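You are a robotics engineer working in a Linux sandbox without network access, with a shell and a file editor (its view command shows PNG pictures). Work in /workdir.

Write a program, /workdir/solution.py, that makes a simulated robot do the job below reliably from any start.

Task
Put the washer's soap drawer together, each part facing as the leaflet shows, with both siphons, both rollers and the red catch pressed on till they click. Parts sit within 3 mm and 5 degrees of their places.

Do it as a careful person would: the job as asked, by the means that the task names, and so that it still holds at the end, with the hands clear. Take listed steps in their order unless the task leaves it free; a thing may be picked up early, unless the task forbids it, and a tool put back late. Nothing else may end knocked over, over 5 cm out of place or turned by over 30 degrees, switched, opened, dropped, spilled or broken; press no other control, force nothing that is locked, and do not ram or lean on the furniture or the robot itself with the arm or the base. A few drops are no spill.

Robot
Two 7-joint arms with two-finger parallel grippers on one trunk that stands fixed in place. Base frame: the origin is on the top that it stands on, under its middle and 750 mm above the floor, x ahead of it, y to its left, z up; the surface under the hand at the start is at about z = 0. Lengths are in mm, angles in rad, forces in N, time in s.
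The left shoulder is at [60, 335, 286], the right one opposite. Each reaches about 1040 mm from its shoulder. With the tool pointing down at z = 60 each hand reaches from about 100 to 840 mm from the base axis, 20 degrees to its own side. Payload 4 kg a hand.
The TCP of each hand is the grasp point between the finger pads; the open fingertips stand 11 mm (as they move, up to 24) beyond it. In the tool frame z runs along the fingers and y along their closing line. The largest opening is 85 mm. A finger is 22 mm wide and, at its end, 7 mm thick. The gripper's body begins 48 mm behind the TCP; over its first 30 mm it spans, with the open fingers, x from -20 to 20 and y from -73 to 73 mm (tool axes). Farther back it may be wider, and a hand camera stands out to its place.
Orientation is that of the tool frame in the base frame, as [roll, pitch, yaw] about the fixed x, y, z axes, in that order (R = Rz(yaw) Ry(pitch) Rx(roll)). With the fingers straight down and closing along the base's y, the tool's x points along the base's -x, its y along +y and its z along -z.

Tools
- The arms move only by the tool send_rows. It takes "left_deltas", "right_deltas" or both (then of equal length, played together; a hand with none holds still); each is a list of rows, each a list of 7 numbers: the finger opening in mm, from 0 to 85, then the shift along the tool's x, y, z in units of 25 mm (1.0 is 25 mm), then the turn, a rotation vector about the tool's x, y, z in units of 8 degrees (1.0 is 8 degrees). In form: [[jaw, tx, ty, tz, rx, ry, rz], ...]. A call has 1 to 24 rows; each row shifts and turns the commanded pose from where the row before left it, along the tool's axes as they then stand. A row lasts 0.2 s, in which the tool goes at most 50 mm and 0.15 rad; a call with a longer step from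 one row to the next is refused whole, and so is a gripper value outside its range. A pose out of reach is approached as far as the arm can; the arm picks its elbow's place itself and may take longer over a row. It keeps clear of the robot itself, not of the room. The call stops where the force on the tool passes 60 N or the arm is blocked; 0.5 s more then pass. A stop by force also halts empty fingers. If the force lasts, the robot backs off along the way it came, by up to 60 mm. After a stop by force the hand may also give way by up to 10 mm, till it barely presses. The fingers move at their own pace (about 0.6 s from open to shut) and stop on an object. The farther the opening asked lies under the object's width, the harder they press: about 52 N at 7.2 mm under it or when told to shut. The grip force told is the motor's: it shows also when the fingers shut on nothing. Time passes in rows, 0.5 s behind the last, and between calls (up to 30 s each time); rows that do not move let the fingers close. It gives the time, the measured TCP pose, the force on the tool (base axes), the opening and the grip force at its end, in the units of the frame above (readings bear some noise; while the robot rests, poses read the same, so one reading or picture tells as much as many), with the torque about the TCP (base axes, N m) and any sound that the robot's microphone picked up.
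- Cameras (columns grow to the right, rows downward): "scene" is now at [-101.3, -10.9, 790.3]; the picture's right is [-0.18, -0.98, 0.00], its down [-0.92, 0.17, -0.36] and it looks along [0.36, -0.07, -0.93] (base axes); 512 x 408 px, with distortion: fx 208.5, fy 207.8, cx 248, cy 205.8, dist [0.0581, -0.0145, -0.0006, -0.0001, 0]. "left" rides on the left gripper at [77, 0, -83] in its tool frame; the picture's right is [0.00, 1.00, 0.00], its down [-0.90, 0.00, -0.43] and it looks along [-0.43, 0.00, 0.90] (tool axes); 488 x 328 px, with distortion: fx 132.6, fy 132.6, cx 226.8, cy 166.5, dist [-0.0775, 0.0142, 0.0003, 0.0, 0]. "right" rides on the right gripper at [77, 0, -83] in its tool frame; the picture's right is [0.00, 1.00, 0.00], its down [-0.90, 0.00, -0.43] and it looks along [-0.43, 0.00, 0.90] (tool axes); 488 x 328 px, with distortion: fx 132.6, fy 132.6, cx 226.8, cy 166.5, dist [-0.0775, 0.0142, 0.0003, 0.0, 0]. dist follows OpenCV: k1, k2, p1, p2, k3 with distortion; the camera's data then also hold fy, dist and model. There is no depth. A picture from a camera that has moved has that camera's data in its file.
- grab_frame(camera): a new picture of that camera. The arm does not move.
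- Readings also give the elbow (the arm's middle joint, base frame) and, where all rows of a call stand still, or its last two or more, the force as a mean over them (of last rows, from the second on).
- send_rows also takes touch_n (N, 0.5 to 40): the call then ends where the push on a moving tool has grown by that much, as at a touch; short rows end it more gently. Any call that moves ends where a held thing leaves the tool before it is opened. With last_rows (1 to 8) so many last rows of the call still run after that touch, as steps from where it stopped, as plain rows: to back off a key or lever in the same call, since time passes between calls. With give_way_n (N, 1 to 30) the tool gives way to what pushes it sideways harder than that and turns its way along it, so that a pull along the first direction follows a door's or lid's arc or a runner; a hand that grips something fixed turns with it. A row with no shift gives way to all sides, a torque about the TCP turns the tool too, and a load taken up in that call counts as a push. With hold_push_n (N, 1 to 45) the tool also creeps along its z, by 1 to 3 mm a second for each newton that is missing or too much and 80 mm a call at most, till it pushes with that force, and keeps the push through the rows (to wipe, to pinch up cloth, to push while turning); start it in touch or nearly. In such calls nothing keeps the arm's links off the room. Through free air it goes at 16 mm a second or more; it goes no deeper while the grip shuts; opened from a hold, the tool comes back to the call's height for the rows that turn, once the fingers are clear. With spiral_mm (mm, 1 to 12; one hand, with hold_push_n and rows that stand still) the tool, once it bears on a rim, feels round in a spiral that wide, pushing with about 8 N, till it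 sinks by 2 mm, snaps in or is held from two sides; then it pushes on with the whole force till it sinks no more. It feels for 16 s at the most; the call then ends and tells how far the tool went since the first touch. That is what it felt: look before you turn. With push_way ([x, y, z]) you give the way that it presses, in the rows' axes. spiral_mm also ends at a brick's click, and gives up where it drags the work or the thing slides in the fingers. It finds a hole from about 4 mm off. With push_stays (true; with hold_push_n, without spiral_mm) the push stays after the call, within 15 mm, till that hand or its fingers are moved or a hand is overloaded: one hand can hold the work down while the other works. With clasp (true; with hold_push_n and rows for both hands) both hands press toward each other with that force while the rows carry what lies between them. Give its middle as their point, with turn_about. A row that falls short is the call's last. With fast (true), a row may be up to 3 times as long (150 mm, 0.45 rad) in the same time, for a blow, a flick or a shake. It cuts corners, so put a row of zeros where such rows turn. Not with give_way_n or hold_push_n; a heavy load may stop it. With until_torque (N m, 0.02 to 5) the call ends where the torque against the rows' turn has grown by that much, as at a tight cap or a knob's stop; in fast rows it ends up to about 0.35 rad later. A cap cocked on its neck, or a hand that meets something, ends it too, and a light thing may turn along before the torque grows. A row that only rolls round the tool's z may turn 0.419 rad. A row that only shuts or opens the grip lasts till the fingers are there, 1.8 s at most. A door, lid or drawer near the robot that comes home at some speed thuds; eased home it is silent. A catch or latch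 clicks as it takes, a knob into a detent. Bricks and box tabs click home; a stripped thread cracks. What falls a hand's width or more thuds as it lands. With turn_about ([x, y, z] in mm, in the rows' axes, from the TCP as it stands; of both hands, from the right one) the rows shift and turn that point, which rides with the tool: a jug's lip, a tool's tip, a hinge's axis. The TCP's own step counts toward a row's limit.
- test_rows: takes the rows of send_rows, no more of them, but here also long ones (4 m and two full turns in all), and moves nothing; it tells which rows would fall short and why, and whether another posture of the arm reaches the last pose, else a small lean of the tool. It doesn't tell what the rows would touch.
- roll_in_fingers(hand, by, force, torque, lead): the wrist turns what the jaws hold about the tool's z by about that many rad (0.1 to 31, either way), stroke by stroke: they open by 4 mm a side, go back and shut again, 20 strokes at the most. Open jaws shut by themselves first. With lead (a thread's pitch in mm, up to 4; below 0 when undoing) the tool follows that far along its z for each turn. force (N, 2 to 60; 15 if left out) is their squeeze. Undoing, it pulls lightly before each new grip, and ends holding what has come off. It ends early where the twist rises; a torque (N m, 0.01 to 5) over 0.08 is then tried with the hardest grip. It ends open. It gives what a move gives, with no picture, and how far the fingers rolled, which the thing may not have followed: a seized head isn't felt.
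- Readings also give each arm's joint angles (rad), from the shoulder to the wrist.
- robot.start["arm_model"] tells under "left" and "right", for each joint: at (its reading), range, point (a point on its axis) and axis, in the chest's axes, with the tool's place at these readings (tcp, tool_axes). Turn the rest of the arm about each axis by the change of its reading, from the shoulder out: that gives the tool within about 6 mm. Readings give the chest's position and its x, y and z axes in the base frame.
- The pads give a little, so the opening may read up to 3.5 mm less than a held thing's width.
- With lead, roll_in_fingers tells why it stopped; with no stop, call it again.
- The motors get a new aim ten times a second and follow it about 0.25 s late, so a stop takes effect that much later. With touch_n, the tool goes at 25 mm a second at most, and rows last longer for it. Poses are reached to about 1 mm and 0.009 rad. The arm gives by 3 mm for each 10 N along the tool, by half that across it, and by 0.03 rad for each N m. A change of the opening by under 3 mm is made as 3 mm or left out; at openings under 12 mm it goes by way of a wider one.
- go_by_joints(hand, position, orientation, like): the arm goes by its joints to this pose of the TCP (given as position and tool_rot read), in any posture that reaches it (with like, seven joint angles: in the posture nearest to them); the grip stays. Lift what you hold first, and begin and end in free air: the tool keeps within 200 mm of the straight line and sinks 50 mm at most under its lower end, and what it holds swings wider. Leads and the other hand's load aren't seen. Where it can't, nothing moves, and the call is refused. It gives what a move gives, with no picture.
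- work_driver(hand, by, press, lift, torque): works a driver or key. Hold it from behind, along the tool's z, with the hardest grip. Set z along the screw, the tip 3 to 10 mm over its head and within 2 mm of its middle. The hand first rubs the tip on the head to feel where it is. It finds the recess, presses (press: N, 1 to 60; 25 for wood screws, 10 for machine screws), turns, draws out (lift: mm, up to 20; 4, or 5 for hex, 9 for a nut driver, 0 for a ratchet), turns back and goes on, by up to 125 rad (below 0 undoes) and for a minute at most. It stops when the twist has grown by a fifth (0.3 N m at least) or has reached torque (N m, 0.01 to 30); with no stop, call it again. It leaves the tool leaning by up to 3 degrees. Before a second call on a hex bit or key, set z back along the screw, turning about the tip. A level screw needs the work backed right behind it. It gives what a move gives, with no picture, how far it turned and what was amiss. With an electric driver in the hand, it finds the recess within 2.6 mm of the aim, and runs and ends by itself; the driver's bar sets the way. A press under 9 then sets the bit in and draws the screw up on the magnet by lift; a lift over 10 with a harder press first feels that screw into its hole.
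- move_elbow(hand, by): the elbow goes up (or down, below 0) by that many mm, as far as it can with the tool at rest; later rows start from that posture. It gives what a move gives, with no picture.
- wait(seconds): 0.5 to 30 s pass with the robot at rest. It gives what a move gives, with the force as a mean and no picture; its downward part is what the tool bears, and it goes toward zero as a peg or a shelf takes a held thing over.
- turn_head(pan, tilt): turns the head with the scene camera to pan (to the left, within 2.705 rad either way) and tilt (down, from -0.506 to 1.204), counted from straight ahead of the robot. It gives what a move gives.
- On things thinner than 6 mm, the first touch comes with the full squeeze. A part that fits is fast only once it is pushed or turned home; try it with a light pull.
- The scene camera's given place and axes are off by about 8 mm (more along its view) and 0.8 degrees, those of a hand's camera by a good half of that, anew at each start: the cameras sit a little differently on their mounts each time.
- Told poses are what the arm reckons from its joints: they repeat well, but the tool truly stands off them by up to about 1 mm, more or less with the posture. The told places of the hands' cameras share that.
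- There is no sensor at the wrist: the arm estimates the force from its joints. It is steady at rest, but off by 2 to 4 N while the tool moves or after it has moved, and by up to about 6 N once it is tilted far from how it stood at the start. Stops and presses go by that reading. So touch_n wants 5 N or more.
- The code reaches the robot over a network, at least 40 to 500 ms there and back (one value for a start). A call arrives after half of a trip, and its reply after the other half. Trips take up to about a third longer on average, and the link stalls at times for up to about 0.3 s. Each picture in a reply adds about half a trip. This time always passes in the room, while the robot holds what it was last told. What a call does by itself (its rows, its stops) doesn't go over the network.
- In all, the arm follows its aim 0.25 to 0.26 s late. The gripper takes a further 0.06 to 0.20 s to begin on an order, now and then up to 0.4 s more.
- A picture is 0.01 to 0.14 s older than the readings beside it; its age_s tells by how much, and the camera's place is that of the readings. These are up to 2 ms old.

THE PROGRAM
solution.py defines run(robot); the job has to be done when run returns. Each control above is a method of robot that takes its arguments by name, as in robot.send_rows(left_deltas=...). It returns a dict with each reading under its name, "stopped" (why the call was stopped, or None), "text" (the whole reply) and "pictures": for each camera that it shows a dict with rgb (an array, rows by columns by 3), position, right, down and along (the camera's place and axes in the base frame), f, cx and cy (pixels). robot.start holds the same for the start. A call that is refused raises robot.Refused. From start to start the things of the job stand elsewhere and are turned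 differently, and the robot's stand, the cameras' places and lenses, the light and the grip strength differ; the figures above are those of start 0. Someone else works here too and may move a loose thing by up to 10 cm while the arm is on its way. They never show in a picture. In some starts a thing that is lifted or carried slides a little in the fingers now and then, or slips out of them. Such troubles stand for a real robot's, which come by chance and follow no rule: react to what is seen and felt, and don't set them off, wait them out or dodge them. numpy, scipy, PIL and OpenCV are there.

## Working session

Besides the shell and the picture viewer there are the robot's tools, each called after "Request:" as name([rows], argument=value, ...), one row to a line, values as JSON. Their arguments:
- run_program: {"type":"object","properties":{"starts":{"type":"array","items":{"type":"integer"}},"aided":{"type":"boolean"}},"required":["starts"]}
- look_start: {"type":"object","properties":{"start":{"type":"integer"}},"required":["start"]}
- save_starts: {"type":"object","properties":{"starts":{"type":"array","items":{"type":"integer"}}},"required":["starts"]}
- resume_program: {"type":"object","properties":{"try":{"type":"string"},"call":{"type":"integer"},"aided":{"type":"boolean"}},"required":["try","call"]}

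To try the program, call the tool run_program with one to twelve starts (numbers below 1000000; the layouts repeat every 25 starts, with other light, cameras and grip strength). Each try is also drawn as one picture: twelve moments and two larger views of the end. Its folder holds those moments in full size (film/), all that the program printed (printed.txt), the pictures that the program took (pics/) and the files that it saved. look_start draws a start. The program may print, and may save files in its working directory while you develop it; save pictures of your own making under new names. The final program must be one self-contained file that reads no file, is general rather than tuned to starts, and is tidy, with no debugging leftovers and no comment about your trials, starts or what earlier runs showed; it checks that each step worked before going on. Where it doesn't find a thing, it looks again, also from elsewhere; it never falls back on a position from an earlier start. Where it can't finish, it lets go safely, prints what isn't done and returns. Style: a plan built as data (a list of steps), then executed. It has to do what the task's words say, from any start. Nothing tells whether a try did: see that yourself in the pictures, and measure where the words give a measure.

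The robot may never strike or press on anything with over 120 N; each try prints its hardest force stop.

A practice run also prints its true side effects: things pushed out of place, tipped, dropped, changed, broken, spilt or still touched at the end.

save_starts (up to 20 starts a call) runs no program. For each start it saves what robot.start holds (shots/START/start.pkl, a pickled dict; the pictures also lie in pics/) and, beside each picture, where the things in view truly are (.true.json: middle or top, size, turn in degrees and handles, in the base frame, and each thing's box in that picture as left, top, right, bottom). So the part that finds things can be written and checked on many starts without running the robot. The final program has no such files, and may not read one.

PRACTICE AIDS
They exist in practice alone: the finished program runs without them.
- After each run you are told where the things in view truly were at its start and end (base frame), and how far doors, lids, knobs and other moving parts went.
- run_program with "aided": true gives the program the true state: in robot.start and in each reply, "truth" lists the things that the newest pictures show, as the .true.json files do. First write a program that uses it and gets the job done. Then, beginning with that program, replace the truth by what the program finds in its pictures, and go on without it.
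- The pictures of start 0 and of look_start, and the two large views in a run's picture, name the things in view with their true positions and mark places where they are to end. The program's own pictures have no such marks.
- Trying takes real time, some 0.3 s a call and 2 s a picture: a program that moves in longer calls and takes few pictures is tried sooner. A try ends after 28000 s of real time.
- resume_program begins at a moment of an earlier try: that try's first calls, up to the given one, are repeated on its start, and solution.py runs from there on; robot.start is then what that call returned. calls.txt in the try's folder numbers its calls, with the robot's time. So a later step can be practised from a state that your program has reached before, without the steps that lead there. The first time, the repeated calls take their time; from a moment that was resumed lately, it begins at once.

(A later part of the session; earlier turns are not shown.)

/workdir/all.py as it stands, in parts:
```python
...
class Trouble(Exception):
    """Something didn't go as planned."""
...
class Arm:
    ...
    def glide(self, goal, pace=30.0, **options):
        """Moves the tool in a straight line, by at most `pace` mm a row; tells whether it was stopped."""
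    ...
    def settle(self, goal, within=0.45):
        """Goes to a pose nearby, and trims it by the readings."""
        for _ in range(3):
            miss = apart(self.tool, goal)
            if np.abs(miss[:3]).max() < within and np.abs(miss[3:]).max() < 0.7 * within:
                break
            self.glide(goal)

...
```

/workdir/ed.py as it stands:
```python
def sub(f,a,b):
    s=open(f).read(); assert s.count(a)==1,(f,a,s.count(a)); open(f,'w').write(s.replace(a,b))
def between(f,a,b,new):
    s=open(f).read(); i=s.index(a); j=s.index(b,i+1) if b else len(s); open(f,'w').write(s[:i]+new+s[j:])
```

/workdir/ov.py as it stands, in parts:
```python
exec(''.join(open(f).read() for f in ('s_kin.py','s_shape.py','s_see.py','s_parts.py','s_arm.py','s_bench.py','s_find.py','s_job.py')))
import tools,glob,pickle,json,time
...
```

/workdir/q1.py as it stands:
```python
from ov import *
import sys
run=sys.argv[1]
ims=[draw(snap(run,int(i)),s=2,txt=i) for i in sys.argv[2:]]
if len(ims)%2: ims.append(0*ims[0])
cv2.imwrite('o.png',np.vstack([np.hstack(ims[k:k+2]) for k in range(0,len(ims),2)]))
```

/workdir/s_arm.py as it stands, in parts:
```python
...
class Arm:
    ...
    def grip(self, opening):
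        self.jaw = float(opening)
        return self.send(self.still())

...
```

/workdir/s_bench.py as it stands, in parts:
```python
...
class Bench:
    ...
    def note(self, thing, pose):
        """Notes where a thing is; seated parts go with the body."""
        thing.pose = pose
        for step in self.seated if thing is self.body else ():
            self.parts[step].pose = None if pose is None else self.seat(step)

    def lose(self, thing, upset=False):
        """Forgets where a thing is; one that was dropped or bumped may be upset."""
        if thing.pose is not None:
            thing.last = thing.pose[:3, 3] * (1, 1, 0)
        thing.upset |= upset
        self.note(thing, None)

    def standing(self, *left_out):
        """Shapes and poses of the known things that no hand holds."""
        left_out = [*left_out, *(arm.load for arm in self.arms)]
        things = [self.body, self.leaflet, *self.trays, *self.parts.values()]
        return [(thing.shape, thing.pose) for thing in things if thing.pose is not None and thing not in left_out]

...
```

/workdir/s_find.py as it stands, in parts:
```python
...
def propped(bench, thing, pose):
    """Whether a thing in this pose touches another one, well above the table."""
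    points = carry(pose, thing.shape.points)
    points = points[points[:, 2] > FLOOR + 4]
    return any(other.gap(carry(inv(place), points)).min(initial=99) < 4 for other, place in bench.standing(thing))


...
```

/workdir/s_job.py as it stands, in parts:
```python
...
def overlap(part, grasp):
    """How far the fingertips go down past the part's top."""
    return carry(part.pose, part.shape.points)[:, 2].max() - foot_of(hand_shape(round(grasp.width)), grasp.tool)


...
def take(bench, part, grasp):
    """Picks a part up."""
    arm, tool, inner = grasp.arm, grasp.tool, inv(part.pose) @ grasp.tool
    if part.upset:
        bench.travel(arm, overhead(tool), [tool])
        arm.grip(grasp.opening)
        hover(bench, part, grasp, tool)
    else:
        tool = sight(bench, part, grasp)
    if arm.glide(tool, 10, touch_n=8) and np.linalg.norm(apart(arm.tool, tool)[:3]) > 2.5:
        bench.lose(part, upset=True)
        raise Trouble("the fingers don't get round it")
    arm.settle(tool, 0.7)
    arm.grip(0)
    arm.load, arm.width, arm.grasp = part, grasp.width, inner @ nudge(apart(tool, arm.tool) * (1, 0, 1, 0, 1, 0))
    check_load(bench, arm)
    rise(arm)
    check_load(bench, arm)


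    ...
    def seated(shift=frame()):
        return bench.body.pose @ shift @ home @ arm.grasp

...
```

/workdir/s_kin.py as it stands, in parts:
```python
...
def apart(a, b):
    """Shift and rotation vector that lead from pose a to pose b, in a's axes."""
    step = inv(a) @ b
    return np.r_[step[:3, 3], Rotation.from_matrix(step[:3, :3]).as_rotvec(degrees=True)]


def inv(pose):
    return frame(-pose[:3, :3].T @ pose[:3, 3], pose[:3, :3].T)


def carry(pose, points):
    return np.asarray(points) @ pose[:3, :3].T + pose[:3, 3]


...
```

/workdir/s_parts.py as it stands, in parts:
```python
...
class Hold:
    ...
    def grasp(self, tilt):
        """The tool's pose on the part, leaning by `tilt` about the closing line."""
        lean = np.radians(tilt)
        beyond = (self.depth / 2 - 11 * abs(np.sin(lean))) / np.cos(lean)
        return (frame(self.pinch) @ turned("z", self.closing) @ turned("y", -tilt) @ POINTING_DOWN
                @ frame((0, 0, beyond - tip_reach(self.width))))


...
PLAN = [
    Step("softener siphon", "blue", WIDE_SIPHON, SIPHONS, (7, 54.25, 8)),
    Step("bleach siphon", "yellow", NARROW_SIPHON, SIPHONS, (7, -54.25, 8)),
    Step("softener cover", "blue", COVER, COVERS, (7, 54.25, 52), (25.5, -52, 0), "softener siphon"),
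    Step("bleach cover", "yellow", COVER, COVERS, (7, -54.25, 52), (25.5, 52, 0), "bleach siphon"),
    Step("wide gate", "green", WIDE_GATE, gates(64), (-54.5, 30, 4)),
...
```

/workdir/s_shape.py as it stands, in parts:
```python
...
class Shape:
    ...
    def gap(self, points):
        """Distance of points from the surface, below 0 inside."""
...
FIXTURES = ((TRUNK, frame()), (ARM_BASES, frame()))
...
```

View /workdir/o.png

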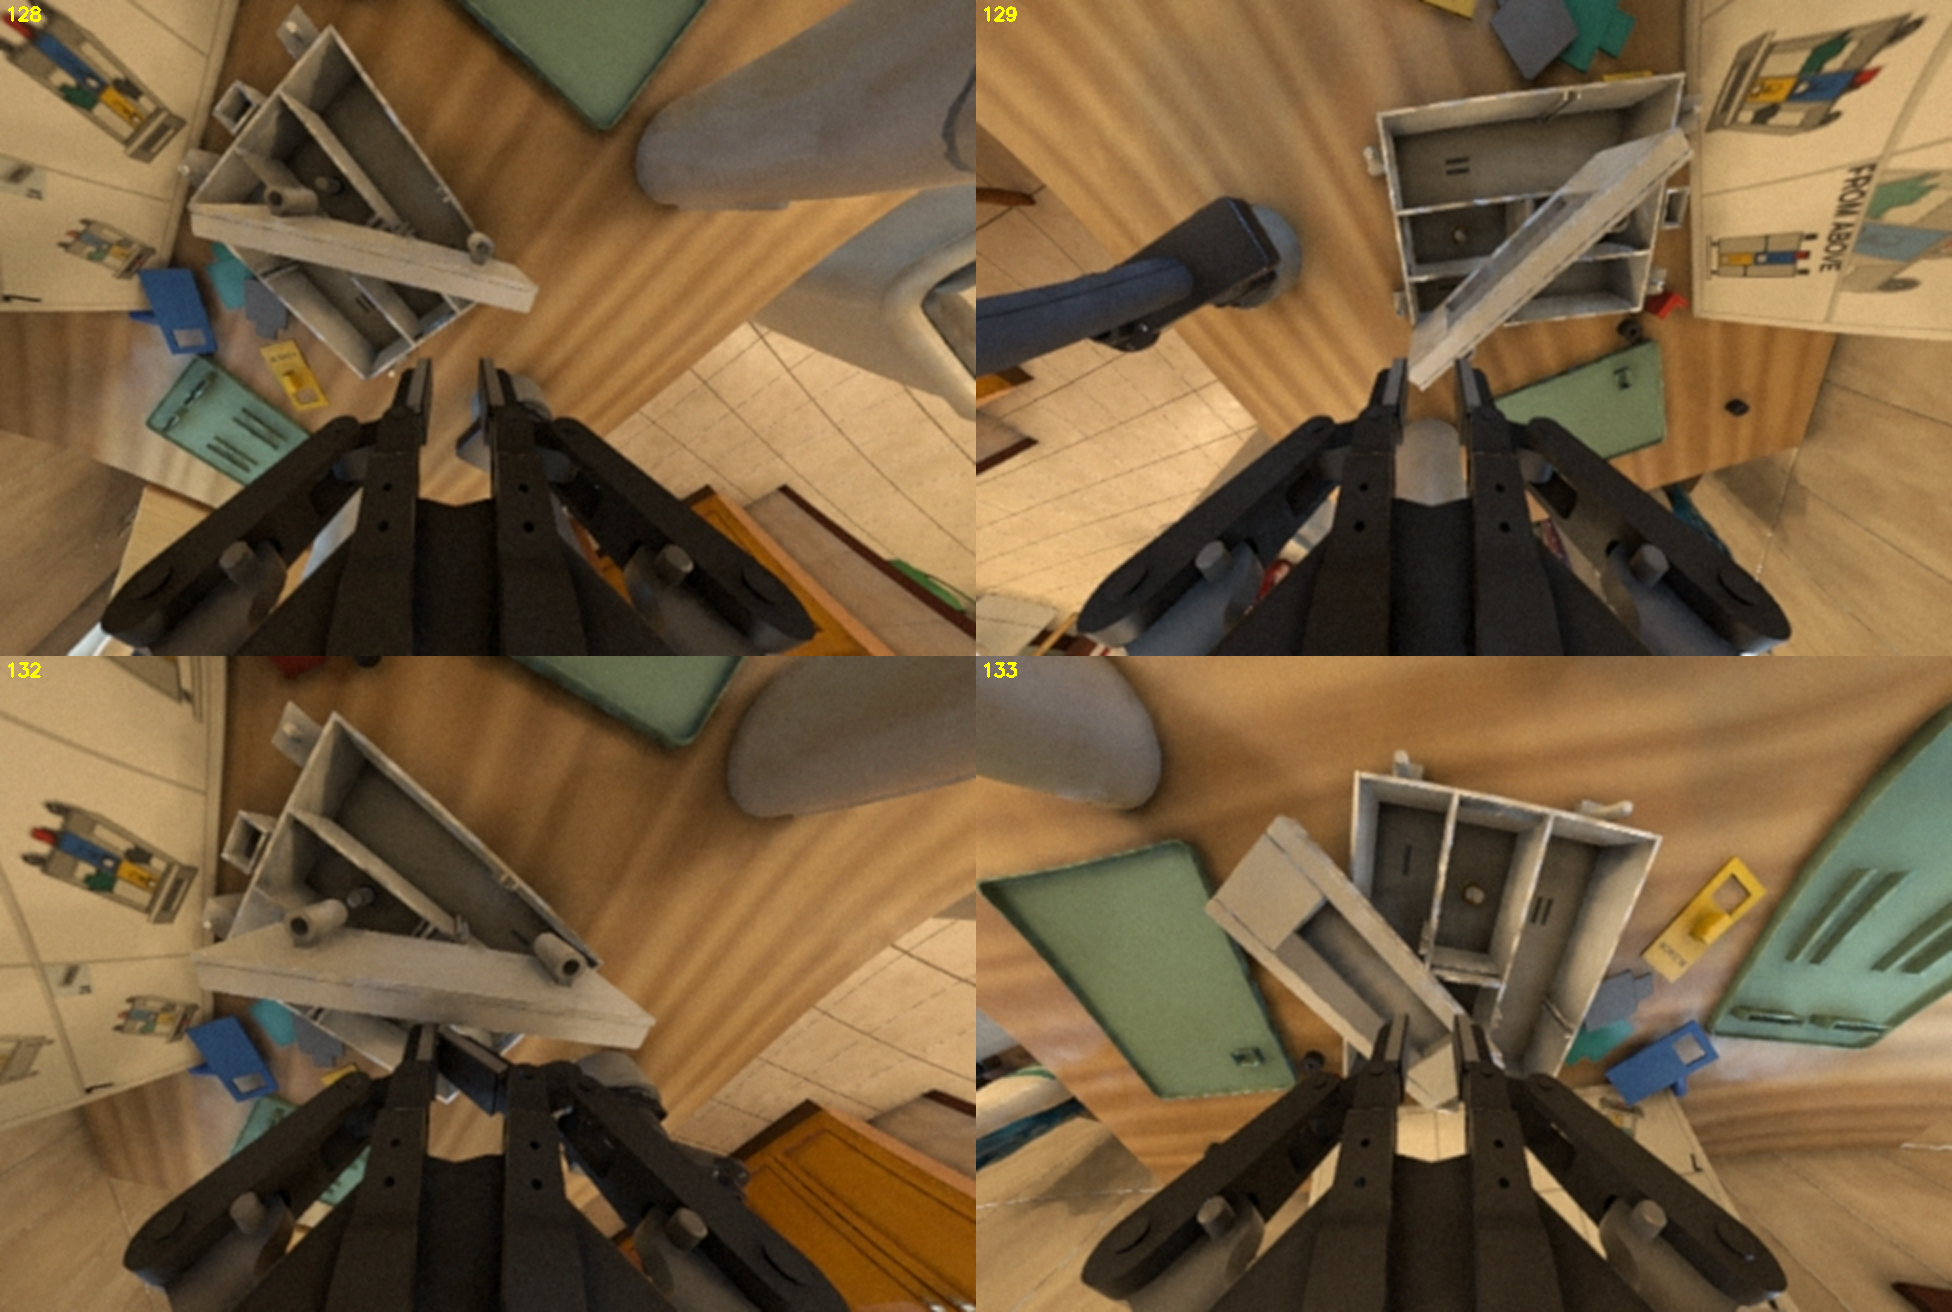

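```bash
cd /workdir && python - <<'E'
from ed import *
sub('s_find.py','''    return any(other.gap(carry(inv(place), points)).min(initial=99) < 4 for other, place in bench.standing(thing))''',
'''    return any(other.gap(carry(inv(place), points)).min(initial=99) < 4
               for other, place in (*bench.standing(thing), *FIXTURES))''')
E
cat dbg.py | head -60; cat > hook_resume.py <<'E'

_survey=survey
def survey(bench,start):
    for arm in bench.arms:
        if arm.opening<5: arm.grip(40)
    _survey(bench,start)
    for s in PLAN[:DONE]: bench.seated.append(s)
    bench.note(bench.body,bench.body.pose)
    p=bench.parts[PLAN[DONE]]; p.pose=None; p.upset=True; p.last=np.array(LAST,float)
E
(cat s_kin.py s_shape.py s_see.py s_parts.py s_arm.py s_bench.py s_find.py s_job.py dbg.py hook_resume.py; echo "DONE=9; LAST=(455,-107,0)") > solution.py; sed -n 296,304p runs/036_start503/calls.txt | cut -c1-150
```

```text
import pickle, time, traceback
np.set_printoptions(suppress=True, precision=2, linewidth=200)
OFF={'soap drawer body':(0,4,30),'release catch':(0,-8,15),'drawer front panel':(0,-10.5,37),'glide roller':(0,0,7),'siphon':(0,0,20),'cover':(0,0,10),'gate':(0,0,37.5)}
NM={'left roller':'glide roller','right roller':'glide roller','front panel':'drawer front panel','drawer body':'soap drawer body','leaflet':'soap drawer leaflet'}
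def tp(t):
    if 'leaflet' in t['name']: return flat(*t['centre'][:2],0,t['yaw'])@frame((0,-96.5,0))@LEAFLET_LEAN
    o=[v for k,v in OFF.items() if k in t['name']]
    o=o[0] if o else (0,0,t['centre'][2])
    return flat(*t['centre'],t['yaw'])@frame(-np.array(o,float))
def yaw_of(pose): return np.degrees(np.arctan2(pose[1, 0], pose[0, 0]))
def P(p): return np.r_[p[:3,3],yaw_of(p),lean_of(p)].round(1)
G=dict(n=0,calls=0,truth={},t=0,bench=None,ids=[]); LOG=open('log.txt','w')
def log(*a): print(f"[{G['t']:.0f} c{G['calls']}]",*a,file=LOG,flush=True)
_print=print
def print(*a,**k):
    _print(*a,**k)
    if 'file' not in k: log('PRINT',*a)
REL={}
def watch(r,arm=None):
    ts=r.get('truth') or []; body=[t for t in ts if t['name']=='soap drawer body']
    for t in ts:
        if body and 'tilt' in t and 'centre' in t and 'roller' not in t['name']: REL[t['name']]=(inv(tp(body[0]))@tp(t),t['tilt'])
    for t in r.get('truth') or []:
        if 'tilt' not in t or 'centre' not in t: continue
        n=t['name']; c=np.array(t['centre'])
        if n=='glide roller':
            two=[u for u in r['truth'] if u['name']==n]
            if len(two)==2: n+=str([id(u) for u in two].index(id(t)))
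            else:
                ks=[k for k in G['truth'] if k.startswith(n)]
                n=min(ks,key=lambda k:np.linalg.norm(G['truth'][k]['centre']-c)) if ks else n+'0'
        old=G['truth'].get(n); G['truth'][n]=t
        held=[a for a in G['bench'].arms if a.load and NM.get(a.load.name,a.load.name)==t['name'] and np.linalg.norm(c-a.tool[:3,3])<90]
        if not held and old and 'roller' not in n and (np.abs(old['centre']-c).max()>7 or abs(old['tilt']-t['tilt'])>4) and not any(s.name==n or NM.get(s.name)==n for s in G['bench'].seated):
            log('  ~~MOVED',n,old['centre'],old['yaw'],old['tilt'],'->',t['centre'],t['yaw'],t['tilt'],t['foot_top_z'])
def err(thing,pose):
    n=NM.get(thing.name,thing.name); ts=[t for k,t in G['truth'].items() if n in k]
    if not ts or pose is None: return ''
    t=min(ts,key=lambda t:np.linalg.norm(tp(t)[:3,3]-pose[:3,3])); e=apart(tp(t),pose)
    sym={1:360,2:180}.get(len(thing.kind.alike),1e-3); e[5]=(yaw_of(pose)-t['yaw']+sym/2)%sym-sym/2
    mid=np.linalg.norm(carry(pose,thing.shape.middle)-t['centre'])
    return f"err {e.round(1)} tilt {t['tilt']}"+(' <<<<' if thing.kind not in (LEAFLETS,) and (np.linalg.norm(e[:3])>5 if t['tilt']<2 else mid>6 and thing.kind not in(CATCHES,PANELS)) else '')
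_look=look
def look(bench,arm,picture=None):
    G['bench']=bench; truth=arm.robot.start.get('truth')
    if picture is None:
        r=_call(arm,arm.robot.grab_frame,camera=arm.name); picture=r['pictures'][arm.name]; truth=r.get('truth'); G['calls']+=1
        if 'heard' in r['text']: log('  LOOK',r['text'][:200])
    watch({'truth':truth}); v=_look(bench,arm,picture); v.n=G['n']
    if arm.load and truth:
        ts=[t for t in truth if NM.get(arm.load.name,arm.load.name) in t['name']]
        if ts:
            t=min(ts,key=lambda t:np.linalg.norm(t['centre']-arm.tool[:3,3])); o=[x for k,x in OFF.items() if k in t['name']][0]
            log('inhand',arm.load.name,(np.array(t['centre'])-carry(arm.tool@inv(arm.grasp),np.array(o,float))).round(1),'tilt',t['tilt'])
    pickle.dump(dict(picture=picture,hand=arm.name,tool=arm.tool,opening=arm.opening,mount=arm.lens.mount.copy(),table=arm.lens.table,limbs=v.limbs,truth=truth,t=G['t'],load=arm.load and arm.load.name,grasp=arm.grasp,
        known={t.name+str(i):t.pose for i,t in enumerate([bench.body,bench.leaflet,*bench.trays,*bench.parts.values()])}),open(f"snap_{G['n']:03d}.pkl",'wb')); G['n']+=1
    return v
_call=Arm.call
296 679.9 s send_rows
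297 681.4 s send_rows
298 682.9 s send_rows
299 686.5 s go_by_joints
300 687.8 s send_rows
301 697.9 s go_by_joints
302 698.3 s grab_frame
303 705.6 s go_by_joints
304 706.0 s grab_frame
```

```bash
cd /workdir && grep -v '^\[[0-9]* c[0-9]*\]    ' runs/036_start290/log.txt | grep -v 'look_round\|confirm tray\|confirm drawer' | sed -n '/slipped/,+75p' | cut -c1-175 | grep -v 'cover\|gate\|roller\|catch\|panel' | head -60
```

```text
[198 c42] PRINT softener siphon: it has slipped out of the fingers
[202 c45]   ~~MOVED softener siphon [188.0, 118.0, 24.0] -78.0 0 -> [245.0, -35.0, 14.0] 94.0 90 [0.0, 27.0]
[217 c49] confirm bleach siphon ok v[19, 20, 21] sup 0.99 col 1.27 lin 0.77 shown 0.73 [ 168.1  207.1    4.  -116.6    0. ] err [-1.4 -1.6  0.   0.  -0.  -0. ] tilt 0
[217 c49] locate softener siphon ok v[19, 20, 21] sup 0.94 col 0.82 lin 0.38 shown 1.00 [264.9 -31.6  13.4 -85.6  90. ] err [   2.   -20.    19.4    0.4 -127.1   -0. ] tilt 90
[217 c49] >> size_up softener siphon
[254 c55] confirm bleach siphon ok v[22, 23, 24] sup 0.98 col 1.13 lin 0.69 shown 0.34 [ 168.2  207.6    4.  -116.6    0. ] err [-1.9 -1.5  0.   0.  -0.  -0. ] tilt 0
[254 c55] locate softener siphon ok v[22, 23, 24] sup 0.91 col 0.80 lin 0.32 shown 1.00 [264.9 -31.1  13.4 -84.8  90. ] err [   2.5  -20.1   19.4    1.4 -126.7    0. ] tilt 90
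[254 c55] sized softener siphon upset [264.9 -31.1  13.4 -84.8  90. ]
[254 c55] >> take softener siphon left TURN w40+9 cost 0.0 tilt 0 from [264.9 -31.1  13.4 -84.8  90. ]
[282 c60] PRINT softener siphon: the fingers don't get round it
[320 c69] confirm bleach siphon ok v[25, 26, 27] sup 0.99 col 1.18 lin 0.82 shown 0.66 [ 168.4  207.     4.  -116.6    0. ] err [-1.3 -1.3  0.   0.  -0.  -0. ] tilt 0
[320 c69] locate softener siphon ok v[25, 26, 27] sup 0.93 col 0.81 lin 0.33 shown 1.00 [225.2 -34.7  13.4  95.5  90. ] err [ 1.7 19.8 19.4 90.   1.2 -0. ] tilt 90
[320 c69] >> size_up softener siphon
[357 c75] confirm bleach siphon ok v[28, 29, 30] sup 0.97 col 1.25 lin 0.94 shown 0.73 [ 168.4  207.1    4.  -116.6    0. ] err [-1.4 -1.3  0.  -0.  -0.  -0. ] tilt 0
[357 c75] locate softener siphon ok v[28, 29, 30] sup 0.93 col 0.81 lin 0.32 shown 1.00 [224.7 -34.4  13.4  94.3  90. ] err [ 2.  20.2 19.4 90.   0.2 -0. ] tilt 90
[357 c75] sized softener siphon upset [224.7 -34.4  13.4  94.3  90. ]
[357 c75] >> take softener siphon left TURN w40+9 cost 0.0 tilt 0 from [224.7 -34.4  13.4  94.3  90. ]
[392 c80] PRINT softener siphon: the fingers don't get round it
[426 c89] confirm bleach siphon ok v[31, 32, 33] sup 0.98 col 1.07 lin 0.53 shown 0.60 [ 168.3  207.9    4.  -116.6    0. ] err [-2.3 -1.3  0.  -0.   0.  -0. ] tilt 0
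[426 c89] locate softener siphon ok v[31, 32, 33] sup 0.96 col 0.81 lin 0.38 shown 1.00 [224.3 -34.7  13.4  95.7  90. ] err [ 2.1 20.6 19.4 90.   0.6  0. ] tilt 90
[426 c89] >> size_up softener siphon
[466 c95] confirm bleach siphon ok v[34, 35, 36] sup 0.98 col 1.19 lin 0.90 shown 0.62 [ 168.6  207.     4.  -116.6    0. ] err [-1.2 -1.2  0.   0.   0.  -0. ] tilt 0
[466 c95] locate softener siphon ok v[34, 35, 36] sup 0.95 col 0.82 lin 0.44 shown 1.00 [224.7 -34.6  13.4  95.1  90. ] err [ 2.2 20.2 19.4 90.   0.1 -0. ] tilt 90
[466 c95] sized softener siphon upset [224.7 -34.6  13.4  95.1  90. ]
[466 c95] >> take softener siphon left TURN w40+9 cost 0.0 tilt 0 from [224.7 -34.6  13.4  95.1  90. ]
[494 c100] PRINT softener siphon: the fingers don't get round it
[528 c109] confirm bleach siphon ok v[37, 38, 39] sup 0.97 col 1.27 lin 0.86 shown 0.73 [ 168.3  207.3    4.  -116.6    0. ] err [-1.6 -1.4  0.  -0.   0.  -0. ] tilt 0
[528 c109] locate softener siphon ok v[37, 38, 39] sup 0.96 col 0.80 lin 0.33 shown 1.00 [224.2 -34.8  13.4  95.9  90. ] err [ 2.  20.7 19.4 90.   0.7  0. ] tilt 90
[528 c109] >> size_up softener siphon
[564 c115] confirm bleach siphon ok v[40, 41, 42] sup 0.95 col 1.15 lin 0.72 shown 0.35 [ 168.1  207.5    4.  -116.6    0. ] err [-1.9 -1.6  0.   0.   0.  -0. ] tilt 0
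[564 c115] locate softener siphon ok v[40, 41, 42] sup 0.88 col 0.80 lin 0.33 shown 1.00 [224.1 -34.9  13.4  95.7  90. ] err [ 1.9 20.8 19.4 90.   0.5 -0. ] tilt 90
[564 c115] sized softener siphon upset [224.1 -34.9  13.4  95.7  90. ]
[564 c115] >> take softener siphon left TURN w40+9 cost 3.5 tilt 0 from [224.1 -34.9  13.4  95.7  90. ]
[596 c123] >> set_down left
[618 c130] >> size_up softener siphon
[639 c133]   ~~MOVED softener siphon [245.0, -35.0, 14.0] 95.0 90 -> [343.0, -285.0, 10.0] -1.0 90 [-4.0, 23.0]
[654 c137] locate softener siphon ok v[43, 44, 45] sup 0.98 col 1.19 lin 0.65 shown 1.00 [ 343.7 -265.     9.4   -0.4   90. ] err [ 0.3 20.1 19.4 90.   0.5 -0. ] tilt 90
[654 c137] sized softener siphon upset [ 343.7 -265.     9.4   -0.4   90. ]
[654 c137] >> take softener siphon right TURN w18.8+9 cost 4.5 tilt 45 from [ 343.7 -265.     9.4   -0.4   90. ]
[690 c144] >> set_down right
[716 c151] >> size_up softener siphon
[725 c154]   ~~MOVED softener siphon [343.0, -285.0, 10.0] -1.0 90 -> [346.0, 30.0, 20.0] 79.0 0 [0.0, 40.0]
[740 c158] confirm bleach siphon ok v[46, 47, 48] sup 0.93 col 1.16 lin 0.81 shown 1.00 [ 170.   206.1    4.  -116.6    0. ] err [-0.1  0.1  0.  -0.   0.  -0. ] tilt 0
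[740 c158] locate softener siphon ok v[46, 47, 48] sup 0.94 col 0.93 lin 0.58 shown 1.00 [345.8  29.3   0.   30.    0. ] err [-0.7  0.1  0.   0.   0.   0. ] tilt 0
[740 c158] sized softener siphon usual [345.8  29.3   0.   30.    0. ]
[740 c158] >> take softener siphon left  w18.8+9 cost 0.0 tilt 0 from [345.8  29.3   0.   30.    0. ]
```

```bash
cd /workdir && for c in 55 75 95 115; do awk -v c=$c '{split($2,a,/[c\]]/); if (a[2]>c && a[2]<=c+7) print}' runs/036_start290/log.txt | grep -v look_round | cut -c1-200; echo; done; grep 'confirm drawer' runs/036_start290/log.txt | sed -n '3,8p' | cut -c1-170; export OMP_NUM_THREADS=1; python q1.py 036_start290 22 23
```

```text
[268 c56]    rJ  at [ 252.9 -277.3  340.1] F [ 0.5 -0.2  0.2] w 28.0 g 0.0 
[272 c57]    lJ  at [244.6 -33.7 184.9] F [-0.7  0.6  0.7] w 85.3 g 0.0 
[274 c58]    l  at [244.9 -32.9 185. ] F [-0.7  0.8  0.6] w 49.1 g 0.0 
[280 c59]    l {'touch_n': 10} at [245.  -33.4  51.2] F [-0.5  0.3  0.5] w 49.1 g 0.1 
[282 c60]    l {'touch_n': 8} at [246.  -33.8  34.6] F [-0.3  0.9  1.6] w 49.1 g 0.1 ["stopped in row 3 (left hand): TOUCH; the commanded pose now lies on the row's line, as far along as the tool got"
[282 c60] PRINT softener siphon: the fingers don't get round it
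[283 c61]    l  at [245.  -33.   54.8] F [-0.1 -0.2  0.7] w 49.1 g 0.0 
[285 c62]    l  at [244.5 -32.7 185.5] F [0.4 0.2 0.1] w 49.1 g 0.1 

[373 c76]    rJ  at [ 252.7 -277.3  339.3] F [0.6 0.6 0.1] w 28.0 g 0.0 
[382 c77]    lJ  at [244.9 -32.5 185. ] F [-0.1 -0.8  0.8] w 49.1 g 0.0 
[384 c78]    l  at [244.9 -32.4 185.2] F [-0.2 -0.9  0.8] w 49.1 g 0.1 
[390 c79]    l {'touch_n': 10} at [244.3 -32.9  50.4] F [-0.9  0.2  0. ] w 49.1 g 0.1 
[392 c80]    l {'touch_n': 8} at [245.6 -33.2  34.2] F [-0.7  0.7  2.5] w 49.6 g 1.1 ["stopped in row 3 (left hand): TOUCH; the commanded pose now lies on the row's line, as far along as the tool got"
[392 c80] PRINT softener siphon: the fingers don't get round it
[393 c81]    l  at [245.  -33.3  53.9] F [-0.2  0.7 -0.9] w 49.1 g 0.0 
[395 c82]    l  at [244.6 -31.9 185.8] F [-0.5  0.   0.8] w 49.1 g 0.0 

[482 c96]    rJ  at [ 260.2 -328.8  339.6] F [-1.   0.3  0.5] w 28.0 g 0.1 
[485 c97]    lJ  at [244.5 -32.9 184.6] F [-0.9 -0.1  0.6] w 49.1 g 0.1 
[486 c98]    l  at [244.7 -32.6 184.8] F [-0.9 -0.1  0.6] w 49.1 g 0.0 
[492 c99]    l {'touch_n': 10} at [244.3 -32.   51.2] F [-1.5  0.9  1.6] w 49.1 g 0.0 
[494 c100]    l {'touch_n': 8} at [245.1 -32.7  34.5] F [-0.6  0.6  0.3] w 49.1 g 0.0 ["stopped in row 3 (left hand): TOUCH; the commanded pose now lies on the row's line, as far along as the tool got
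[494 c100] PRINT softener siphon: the fingers don't get round it
[496 c101]    l  at [244.3 -32.4  54.7] F [-1.3  1.1 -0.1] w 49.1 g 0.1 
[498 c102]    l  at [244.2 -32.7 185.1] F [-1.3  1.3  1. ] w 49.1 g 0.1 

[578 c116]    rJ  at [ 252.5 -277.3  339.9] F [-0.2  0.  -0.5] w 28.0 g 0.1 
[581 c117]    lJ  at [244.5 -40.2 185. ] F [-0.8  0.8  2.2] w 49.1 g 0.2 
[582 c118]    l  at [244.8 -39.9 185.2] F [-0.8  0.8  2.2] w 49.1 g 0.2 
[589 c119]    l {'touch_n': 10} at [244.8 -39.4  50.4] F [-0.3  0.7  0.9] w 49.1 g 0.1 
[590 c120]    l {'touch_n': 8} at [244.8 -39.8  28. ] F [-0.2  0.7  1. ] w 49.1 g 0.1 
[592 c121]    l  at [244.7 -39.9  28.4] F [-0.2  0.8  1. ] w 40.0 g 49.4 
[594 c122]    l  at [244.3 -39.7  48.4] F [-0.1  0.3  0. ] w 40.0 g 49.1 

[254 c55] confirm drawer body ok v[22, 23, 24] sup 0.93 col 1.25 lin 0.69 shown 0.90 [ 267.6 -101.1    0.   -88.2    0. ] err [-1.1 -0.3  0.   0.  -0.  -0.2] tilt 0
[320 c69] confirm drawer body ok v[25, 26, 27] sup 0.96 col 1.16 lin 0.71 shown 0.94 [ 267.7 -101.2    0.   -88.2    0. ] err [-1.  -0.3  0.   0.  -0.  -0.2] tilt 0
[357 c75] confirm drawer body ok v[28, 29, 30] sup 0.95 col 1.17 lin 0.68 shown 0.91 [ 267.7 -101.2    0.   -88.2    0. ] err [-1.  -0.3  0.   0.  -0.  -0.2] tilt 0
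[426 c89] confirm drawer body ok v[31, 32, 33] sup 0.94 col 1.22 lin 0.67 shown 0.95 [ 267.4 -101.     0.   -88.1    0. ] err [-1.2  0.4  0.   0.  -0.  -0.1] tilt 0
[466 c95] confirm drawer body ok v[34, 35, 36] sup 0.94 col 1.16 lin 0.75 shown 0.89 [ 267.5 -101.1    0.   -88.1    0. ] err [-1.   0.6  0.   0.  -0.  -0.1] tilt 0
[528 c109] confirm drawer body ok v[37, 38, 39] sup 0.94 col 1.14 lin 0.69 shown 0.96 [ 267.3 -100.9    0.   -88.     0. ] err [-1.3  0.3  0.   0.  -0.  -0. ] tilt 0
```

View /workdir/o.png

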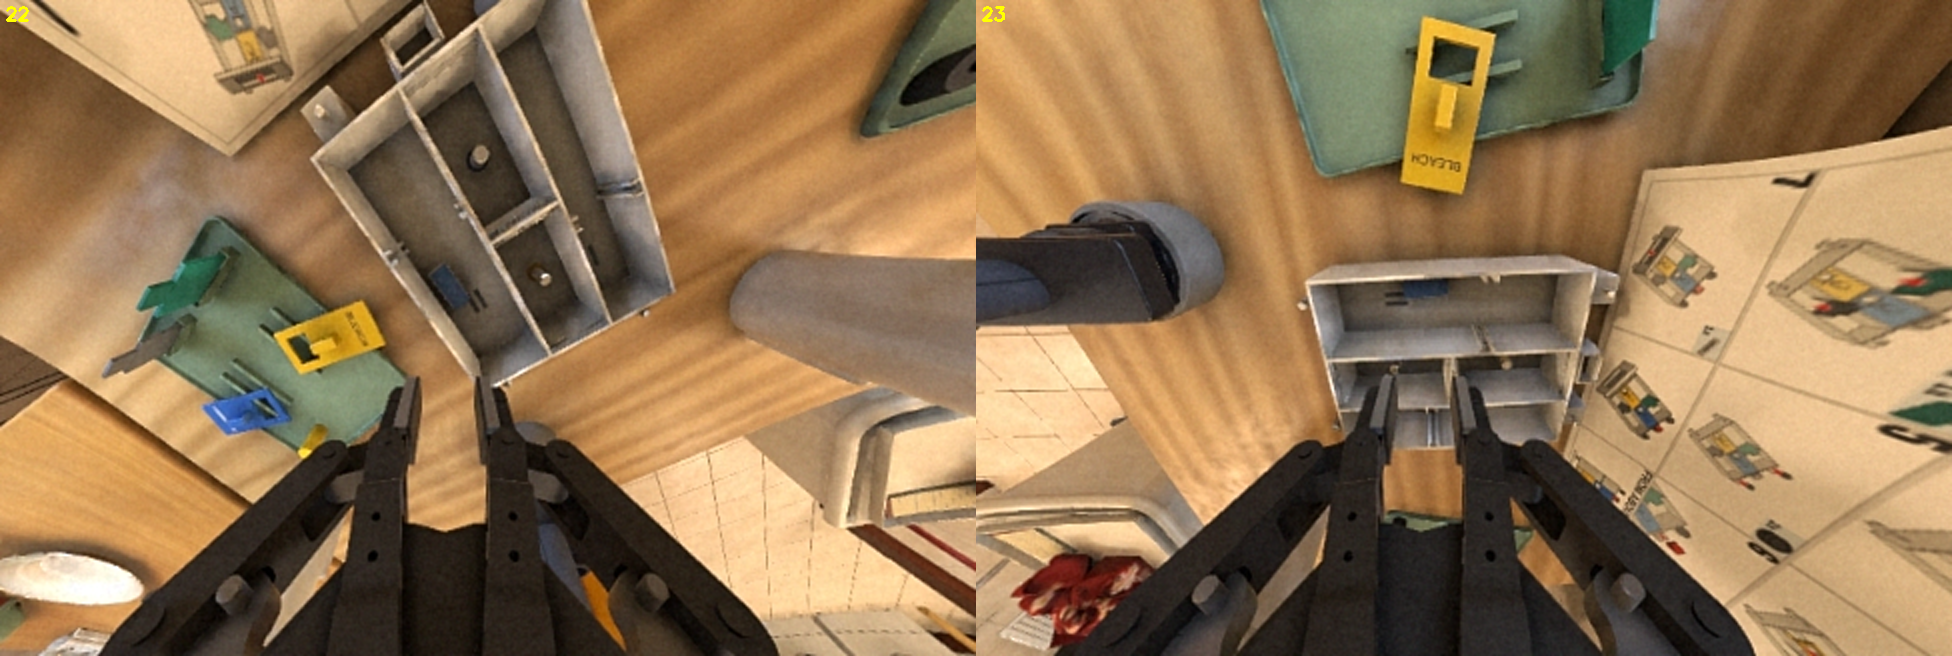

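Request:
resume_program(try="036_start503", call=300, aided=true)

```text
start 503: the program ran to its end; ended at 1103 s after 101 calls; force stops 0; side effects: none; picture: runs/037_start503/film.png
truly, at the start (base frame, mm): soap drawer body middle [306.0, -102.0, 30.0], turned 90.0 degrees; softener cover middle [325.0, 305.0, 22.0], turned 72.0 degrees; bleach cover middle [312.0, 173.0, 22.0], turned -139.0 degrees; wide gate middle [425.0, 188.0, 42.0], turned -88.0 degrees; narrow gate middle [422.0, 280.0, 42.0], turned -88.0 degrees; drawer front panel middle [322.0, -439.0, 41.0], turned 5.0 degrees; softener siphon middle [237.0, 184.0, 24.0], turned -88.0 degrees; bleach siphon middle [234.0, 274.0, 24.0], turned -88.0 degrees; glide roller middle [286.0, -558.0, 7.0], turned -26.0 degrees; glide roller middle [310.0, -350.0, 11.0], turned -85.0 degrees; release catch middle [386.0, -343.0, 19.0], turned -85.0 degrees; soap drawer leaflet middle [580.0, -60.0, 133.0], turned -90.0 degrees; soap drawer trim tray middle [319.0, -404.0, 6.0], turned -85.0 degrees; soap drawer insert tray middle [326.0, 232.0, 10.0], turned -88.0 degrees
truly, at the end (base frame, mm): soap drawer body middle [307.0, -101.0, 30.0], turned 91.0 degrees; softener cover middle [257.0, -94.0, 62.0], turned 91.0 degrees; bleach cover middle [366.0, -94.0, 62.0], turned 91.0 degrees; wide gate middle [282.0, -155.0, 42.0], turned 91.0 degrees; narrow gate middle [331.0, -40.0, 42.0], turned 91.0 degrees; drawer front panel middle [444.0, -99.0, 38.0], turned 91.0 degrees; glide roller middle [183.0, -35.0, 53.0], turned 15.0 degrees; glide roller middle [185.0, -171.0, 53.0], turned 171.0 degrees; release catch middle [197.0, -102.0, 61.0], turned 91.0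 degrees; soap drawer leaflet middle [582.0, -59.0, 133.0], turned -90.0 degrees; soap drawer insert tray middle [325.0, 232.0, 10.0], turned -88.0 degrees; soap drawer trim tray middle [319.0, -404.0, 6.0], turned -85.0 degrees
truly, parts that move: spray bottle trigger turns from 0 (shut) to 20 (open) degrees: -0 at the start, -0 to -0 on the way, -0 at the end
done
TRUTH OK []
sim 1100s real 438s
```

```bash
cd /workdir && python - <<'E'
from ed import *
sub('s_job.py','''    if arm.glide(tool, 10, touch_n=8) and np.linalg.norm(apart(arm.tool, tool)[:3]) > 2.5:
        bench.lose(part, upset=True)
        raise Trouble("the fingers don't get round it")
    arm.settle(tool, 0.7)
''','''    if not arm.glide(tool, 10, touch_n=8) or np.linalg.norm(apart(arm.tool, tool)[:3]) < 2.5:
        arm.settle(tool, 0.7)
    elif not part.upset or overlap(part, grasp._replace(tool=arm.tool)) < 7:
        bench.lose(part, upset=True)
        raise Trouble("the fingers don't get round it")
''')
E
grep -n -B7 -A6 "make way" runs/036_start238/log.txt | cut -c1-190; echo; grep -n -B16 -A3 "doesn't go in" runs/036_start210/log.txt | grep -v 'confirm drawer' | cut -c1-170
```

```text
105-[232 c86]    r  at [ 325.7 -196.1   75.7] F [-3.   1.  -1.5] w 27.5 g 0.1 
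106-[233 c88]    r  at [ 325.3 -196.6   95.4] F [ 0.4 -0.1 -0.9] w 27.5 g 0.1 
107-[234 c89]    r  at [ 325.5 -196.4  185.4] F [-1.2  1.2 -0.5] w 27.5 g 0.0 
108-[234 c90] >> check_seats
109-[234 c90] confirm drawer body ok v[28, 29] sup 0.97 col 1.15 lin 0.81 shown 0.79 [ 325.6 -143.1    0.   -10.6    0. ] err [ 0.5 -1.1  0.   0.  -0.   0.4] tilt 0
110-[234 c90] seatcheck bleach siphon ok v[28, 29] shown 0.70 s0 0.97 err [ 0.8  0.3  0.   0.  -0.   0. ] tilt 0
111-[234 c90] >> take softener cover right  w11.7+9 cost 3.9 tilt 9 from [108.3 149.6   9.7  27.    2. ]
112:[234 c90] PRINT softener cover: the right arm is blocked: the other one can't make way
113-[234 c90] >> take softener cover left  w11.7+9 cost 2.8 tilt 19 from [108.3 149.6   9.7  27.    2. ]
114-[240 c91]    lJ  at [ 74.9 125.5 134.7] F [1.2 0.9 0.5] w 27.5 g 0.1 
115-[241 c93]    l  at [177.9 177.5 135.5] F [-0.1  0.4 -0.2] w 24.5 g 0.1 
116-[241 c94] confirm softener cover ok v[30, 31] sup 0.92 col 1.32 lin 0.75 shown 1.00 [108.6 149.7  11.   27.3   2.6] err [-0.5 -0.1 -0.  -2.6 -0.3  0.3] tilt 2
117-[243 c95]    l  at [109.6 143.7 135.2] F [1.5 1.9 0. ] w 20.4 g 0.1 
118-[246 c96]    l {'touch_n': 10} at [111.3 144.3  65. ] F [ 0.4 -0.2 -0.1] w 20.4 g 0.0 
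--
178-[318 c149]    r  at [ 326.5 -199.2  112.5] F [ 0.6  1.6 -0.8] w 20.7 g 0.0 
179-[320 c151]    r  at [ 326.7 -199.1  131.9] F [-1.8  0.  -2.9] w 20.7 g 0.1 
180-[320 c152]    r  at [ 326.6 -199.4  185. ] F [ 0.   2.1 -0.3] w 20.7 g 0.0 
181-[320 c153] >> check_seats
182-[320 c153] confirm drawer body ok v[42, 43] sup 0.96 col 1.04 lin 0.79 shown 0.59 [ 329.9 -144.8    0.   -10.4    0. ] err [ 0.9 -1.7  0.   0.  -0.  -0.4] tilt 0
183-[320 c153] seatcheck bleach cover ok v[42, 43] shown 0.26 s0 0.97 err [ 0.2 -1.4  0.   0.  -0.   0.6] tilt 0
184-[320 c153] >> take wide gate right  w4+9 cost 0.0 tilt 0 from [277.3 130.    4.  134.9   0. ]
185:[320 c153] PRINT wide gate: the right arm is blocked: the other one can't make way
186-[320 c153] >> take wide gate left  w4+9 cost 0.2 tilt 0 from [277.3 130.    4.  134.9   0. ]
187-[325 c154]    lJ  at [224.1  77.1 134.4] F [-0.6  0.3  0.9] w 20.7 g 0.1 
188-[327 c156]    l  at [331.  183.2 135.2] F [ 0.5 -1.9 -0.5] w 17.7 g 0.0 
189-[327 c157] confirm wide gate ok v[44, 45] sup 0.67 col 1.13 lin 0.52 shown 1.00 [277.2 129.4   4.  135.1   0. ] err [ 0.5 -0.3 -0.5  0.   0.  -0.9] tilt 0
190-[328 c158]    l  at [277.4 129.1 134.9] F [ 1.  -0.2 -0.2] w 12.8 g 0.0 
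191-[330 c159]    l {'touch_n': 10} at [277.4 129.7 108.8] F [1.  0.9 0.2] w 12.8 g 0.0 

216-[418 c184]    l  at [415.7 247.3 107.6] F [ 0.4 -0.7 -1.3] w 4.1 g 27.6 
217-[420 c185]    l  at [415.5 247.4 185.1] F [ 0.5  0.7 -1.5] w 4.1 g 28.0 
218-[420 c185] >> insert narrow gate left
219-[427 c186]    lJ  at [354.8 -76.5 184.4] F [ 0.5  0.4 -1.4] w 4.1 g 27.9 
220-[427 c187] inhand narrow gate [ 0.2  0.8 -6.6] tilt 0
222-[429 c188]    l {'touch_n': 10} at [354.7 -77.1 159.9] F [ 0.7 -0.2 -0.4] w 4.1 g 28.0 
223-[429 c189] inhand narrow gate [ 0.6  0.8 -7.1] tilt 0
225-[430 c190]    l {'touch_n': 10} at [354.9 -77.5 152.6] F [ 0.  -0.6  0.1] w 4.1 g 27.9 
226-[431 c191]    l  at [355.  -77.4 152.9] F [-0.1 -0.4  0. ] w 4.1 g 27.5 
227-[432 c192]    l  at [355.3 -76.3 152.8] F [ 0.  -0.9 -0.9] w 4.1 g 28.0 
228-[433 c193]    l  at [354.4 -76.8 152.6] F [ 0.6  0.  -1.6] w 4.1 g 28.0 
229-[436 c194]    l {'touch_n': 7} at [354.5 -77.4 100.9] F [ 0.9 -0.6 -0.8] w 4.1 g 28.0 ["stopped in row 13 (left hand): TOUCH; the commanded pose now lies on the row's
230-[453 c195]    l {'hold_push_n': 10.0, 'spiral_mm': 2.5} at [358.4 -76.7 100.2] F [-0.4  2.4  8.4] w 4.1 g 28.3 ['the left tool went since the first touch: [3.4, 0.7, 
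231-[454 c196]    lJ  at [358.3 -76.7 100.2] F [ 0.9 -0.1  2.4] w 4.1 g 27.6 
232:[454 c196] PRINT narrow gate: it doesn't go in
233-[455 c197]    l  at [358.6 -76.5 120.3] F [ 0.6 -0.1 -1.9] w 4.1 g 28.3 
234-[456 c198]    l  at [358.9 -76.5 185. ] F [ 0.9 -0.9 -1. ] w 4.1 g 28.2 
235-[456 c198] >> insert narrow gate left
236-[457 c199]    lJ  at [355.5 -76.5 184.4] F [ 0.8  0.5 -1.8] w 4.1 g 28.2 
237-[457 c200] inhand narrow gate [ -0.4  -0.1 -12.6] tilt 1
239-[460 c201]    l {'touch_n': 10} at [357.7 -76.7 160.7] F [ 0.3 -0.4 -1.2] w 4.1 g 28.5 
240-[460 c202] inhand narrow gate [ -0.7  -0.9 -12.9] tilt 1
242-[461 c203]    l {'touch_n': 10} at [358.1 -77.1 153.3] F [ 2.  -0.5 -0.8] w 4.1 g 28.4 
243-[462 c204]    l  at [358.  -77.1 153.6] F [ 1.7 -0.3 -0.9] w 4.1 g 28.7 
244-[462 c205]    l  at [357.3 -76.3 152.5] F [ 0.5  0.4 -1.7] w 4.1 g 28.0 
245-[463 c206]    l  at [357.4 -76.4 152.3] F [ 0.6  0.3 -1.6] w 4.1 g 27.8 
246-[466 c207]    l {'touch_n': 7} at [357.7 -76.7 100.1] F [ 1.2  0.7 -0.6] w 4.1 g 27.9 ["stopped in row 13 (left hand): TOUCH; the commanded pose now lies on the row's
247-[483 c208]    l {'hold_push_n': 10.0, 'spiral_mm': 2.5} at [359.6 -78.2  99.8] F [3.6 2.7 5.8] w 4.1 g 28.1 ['the left tool went since the first touch: [1.3, -1.5, -0
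248-[484 c209]    lJ  at [359.2 -78.4  99.8] F [ 0.2  0.7 -0.5] w 4.1 g 28.1 
249:[484 c209] PRINT narrow gate: it doesn't go in
250-[486 c210]    l  at [360.3 -78.5 120.2] F [-0.1  1.2 -2.3] w 4.1 g 27.9 
251-[487 c211]    l  at [360.3 -78.4 185.3] F [-0.5  0.3 -1.5] w 4.1 g 27.6 
252-[487 c211] >> put_aside left
```

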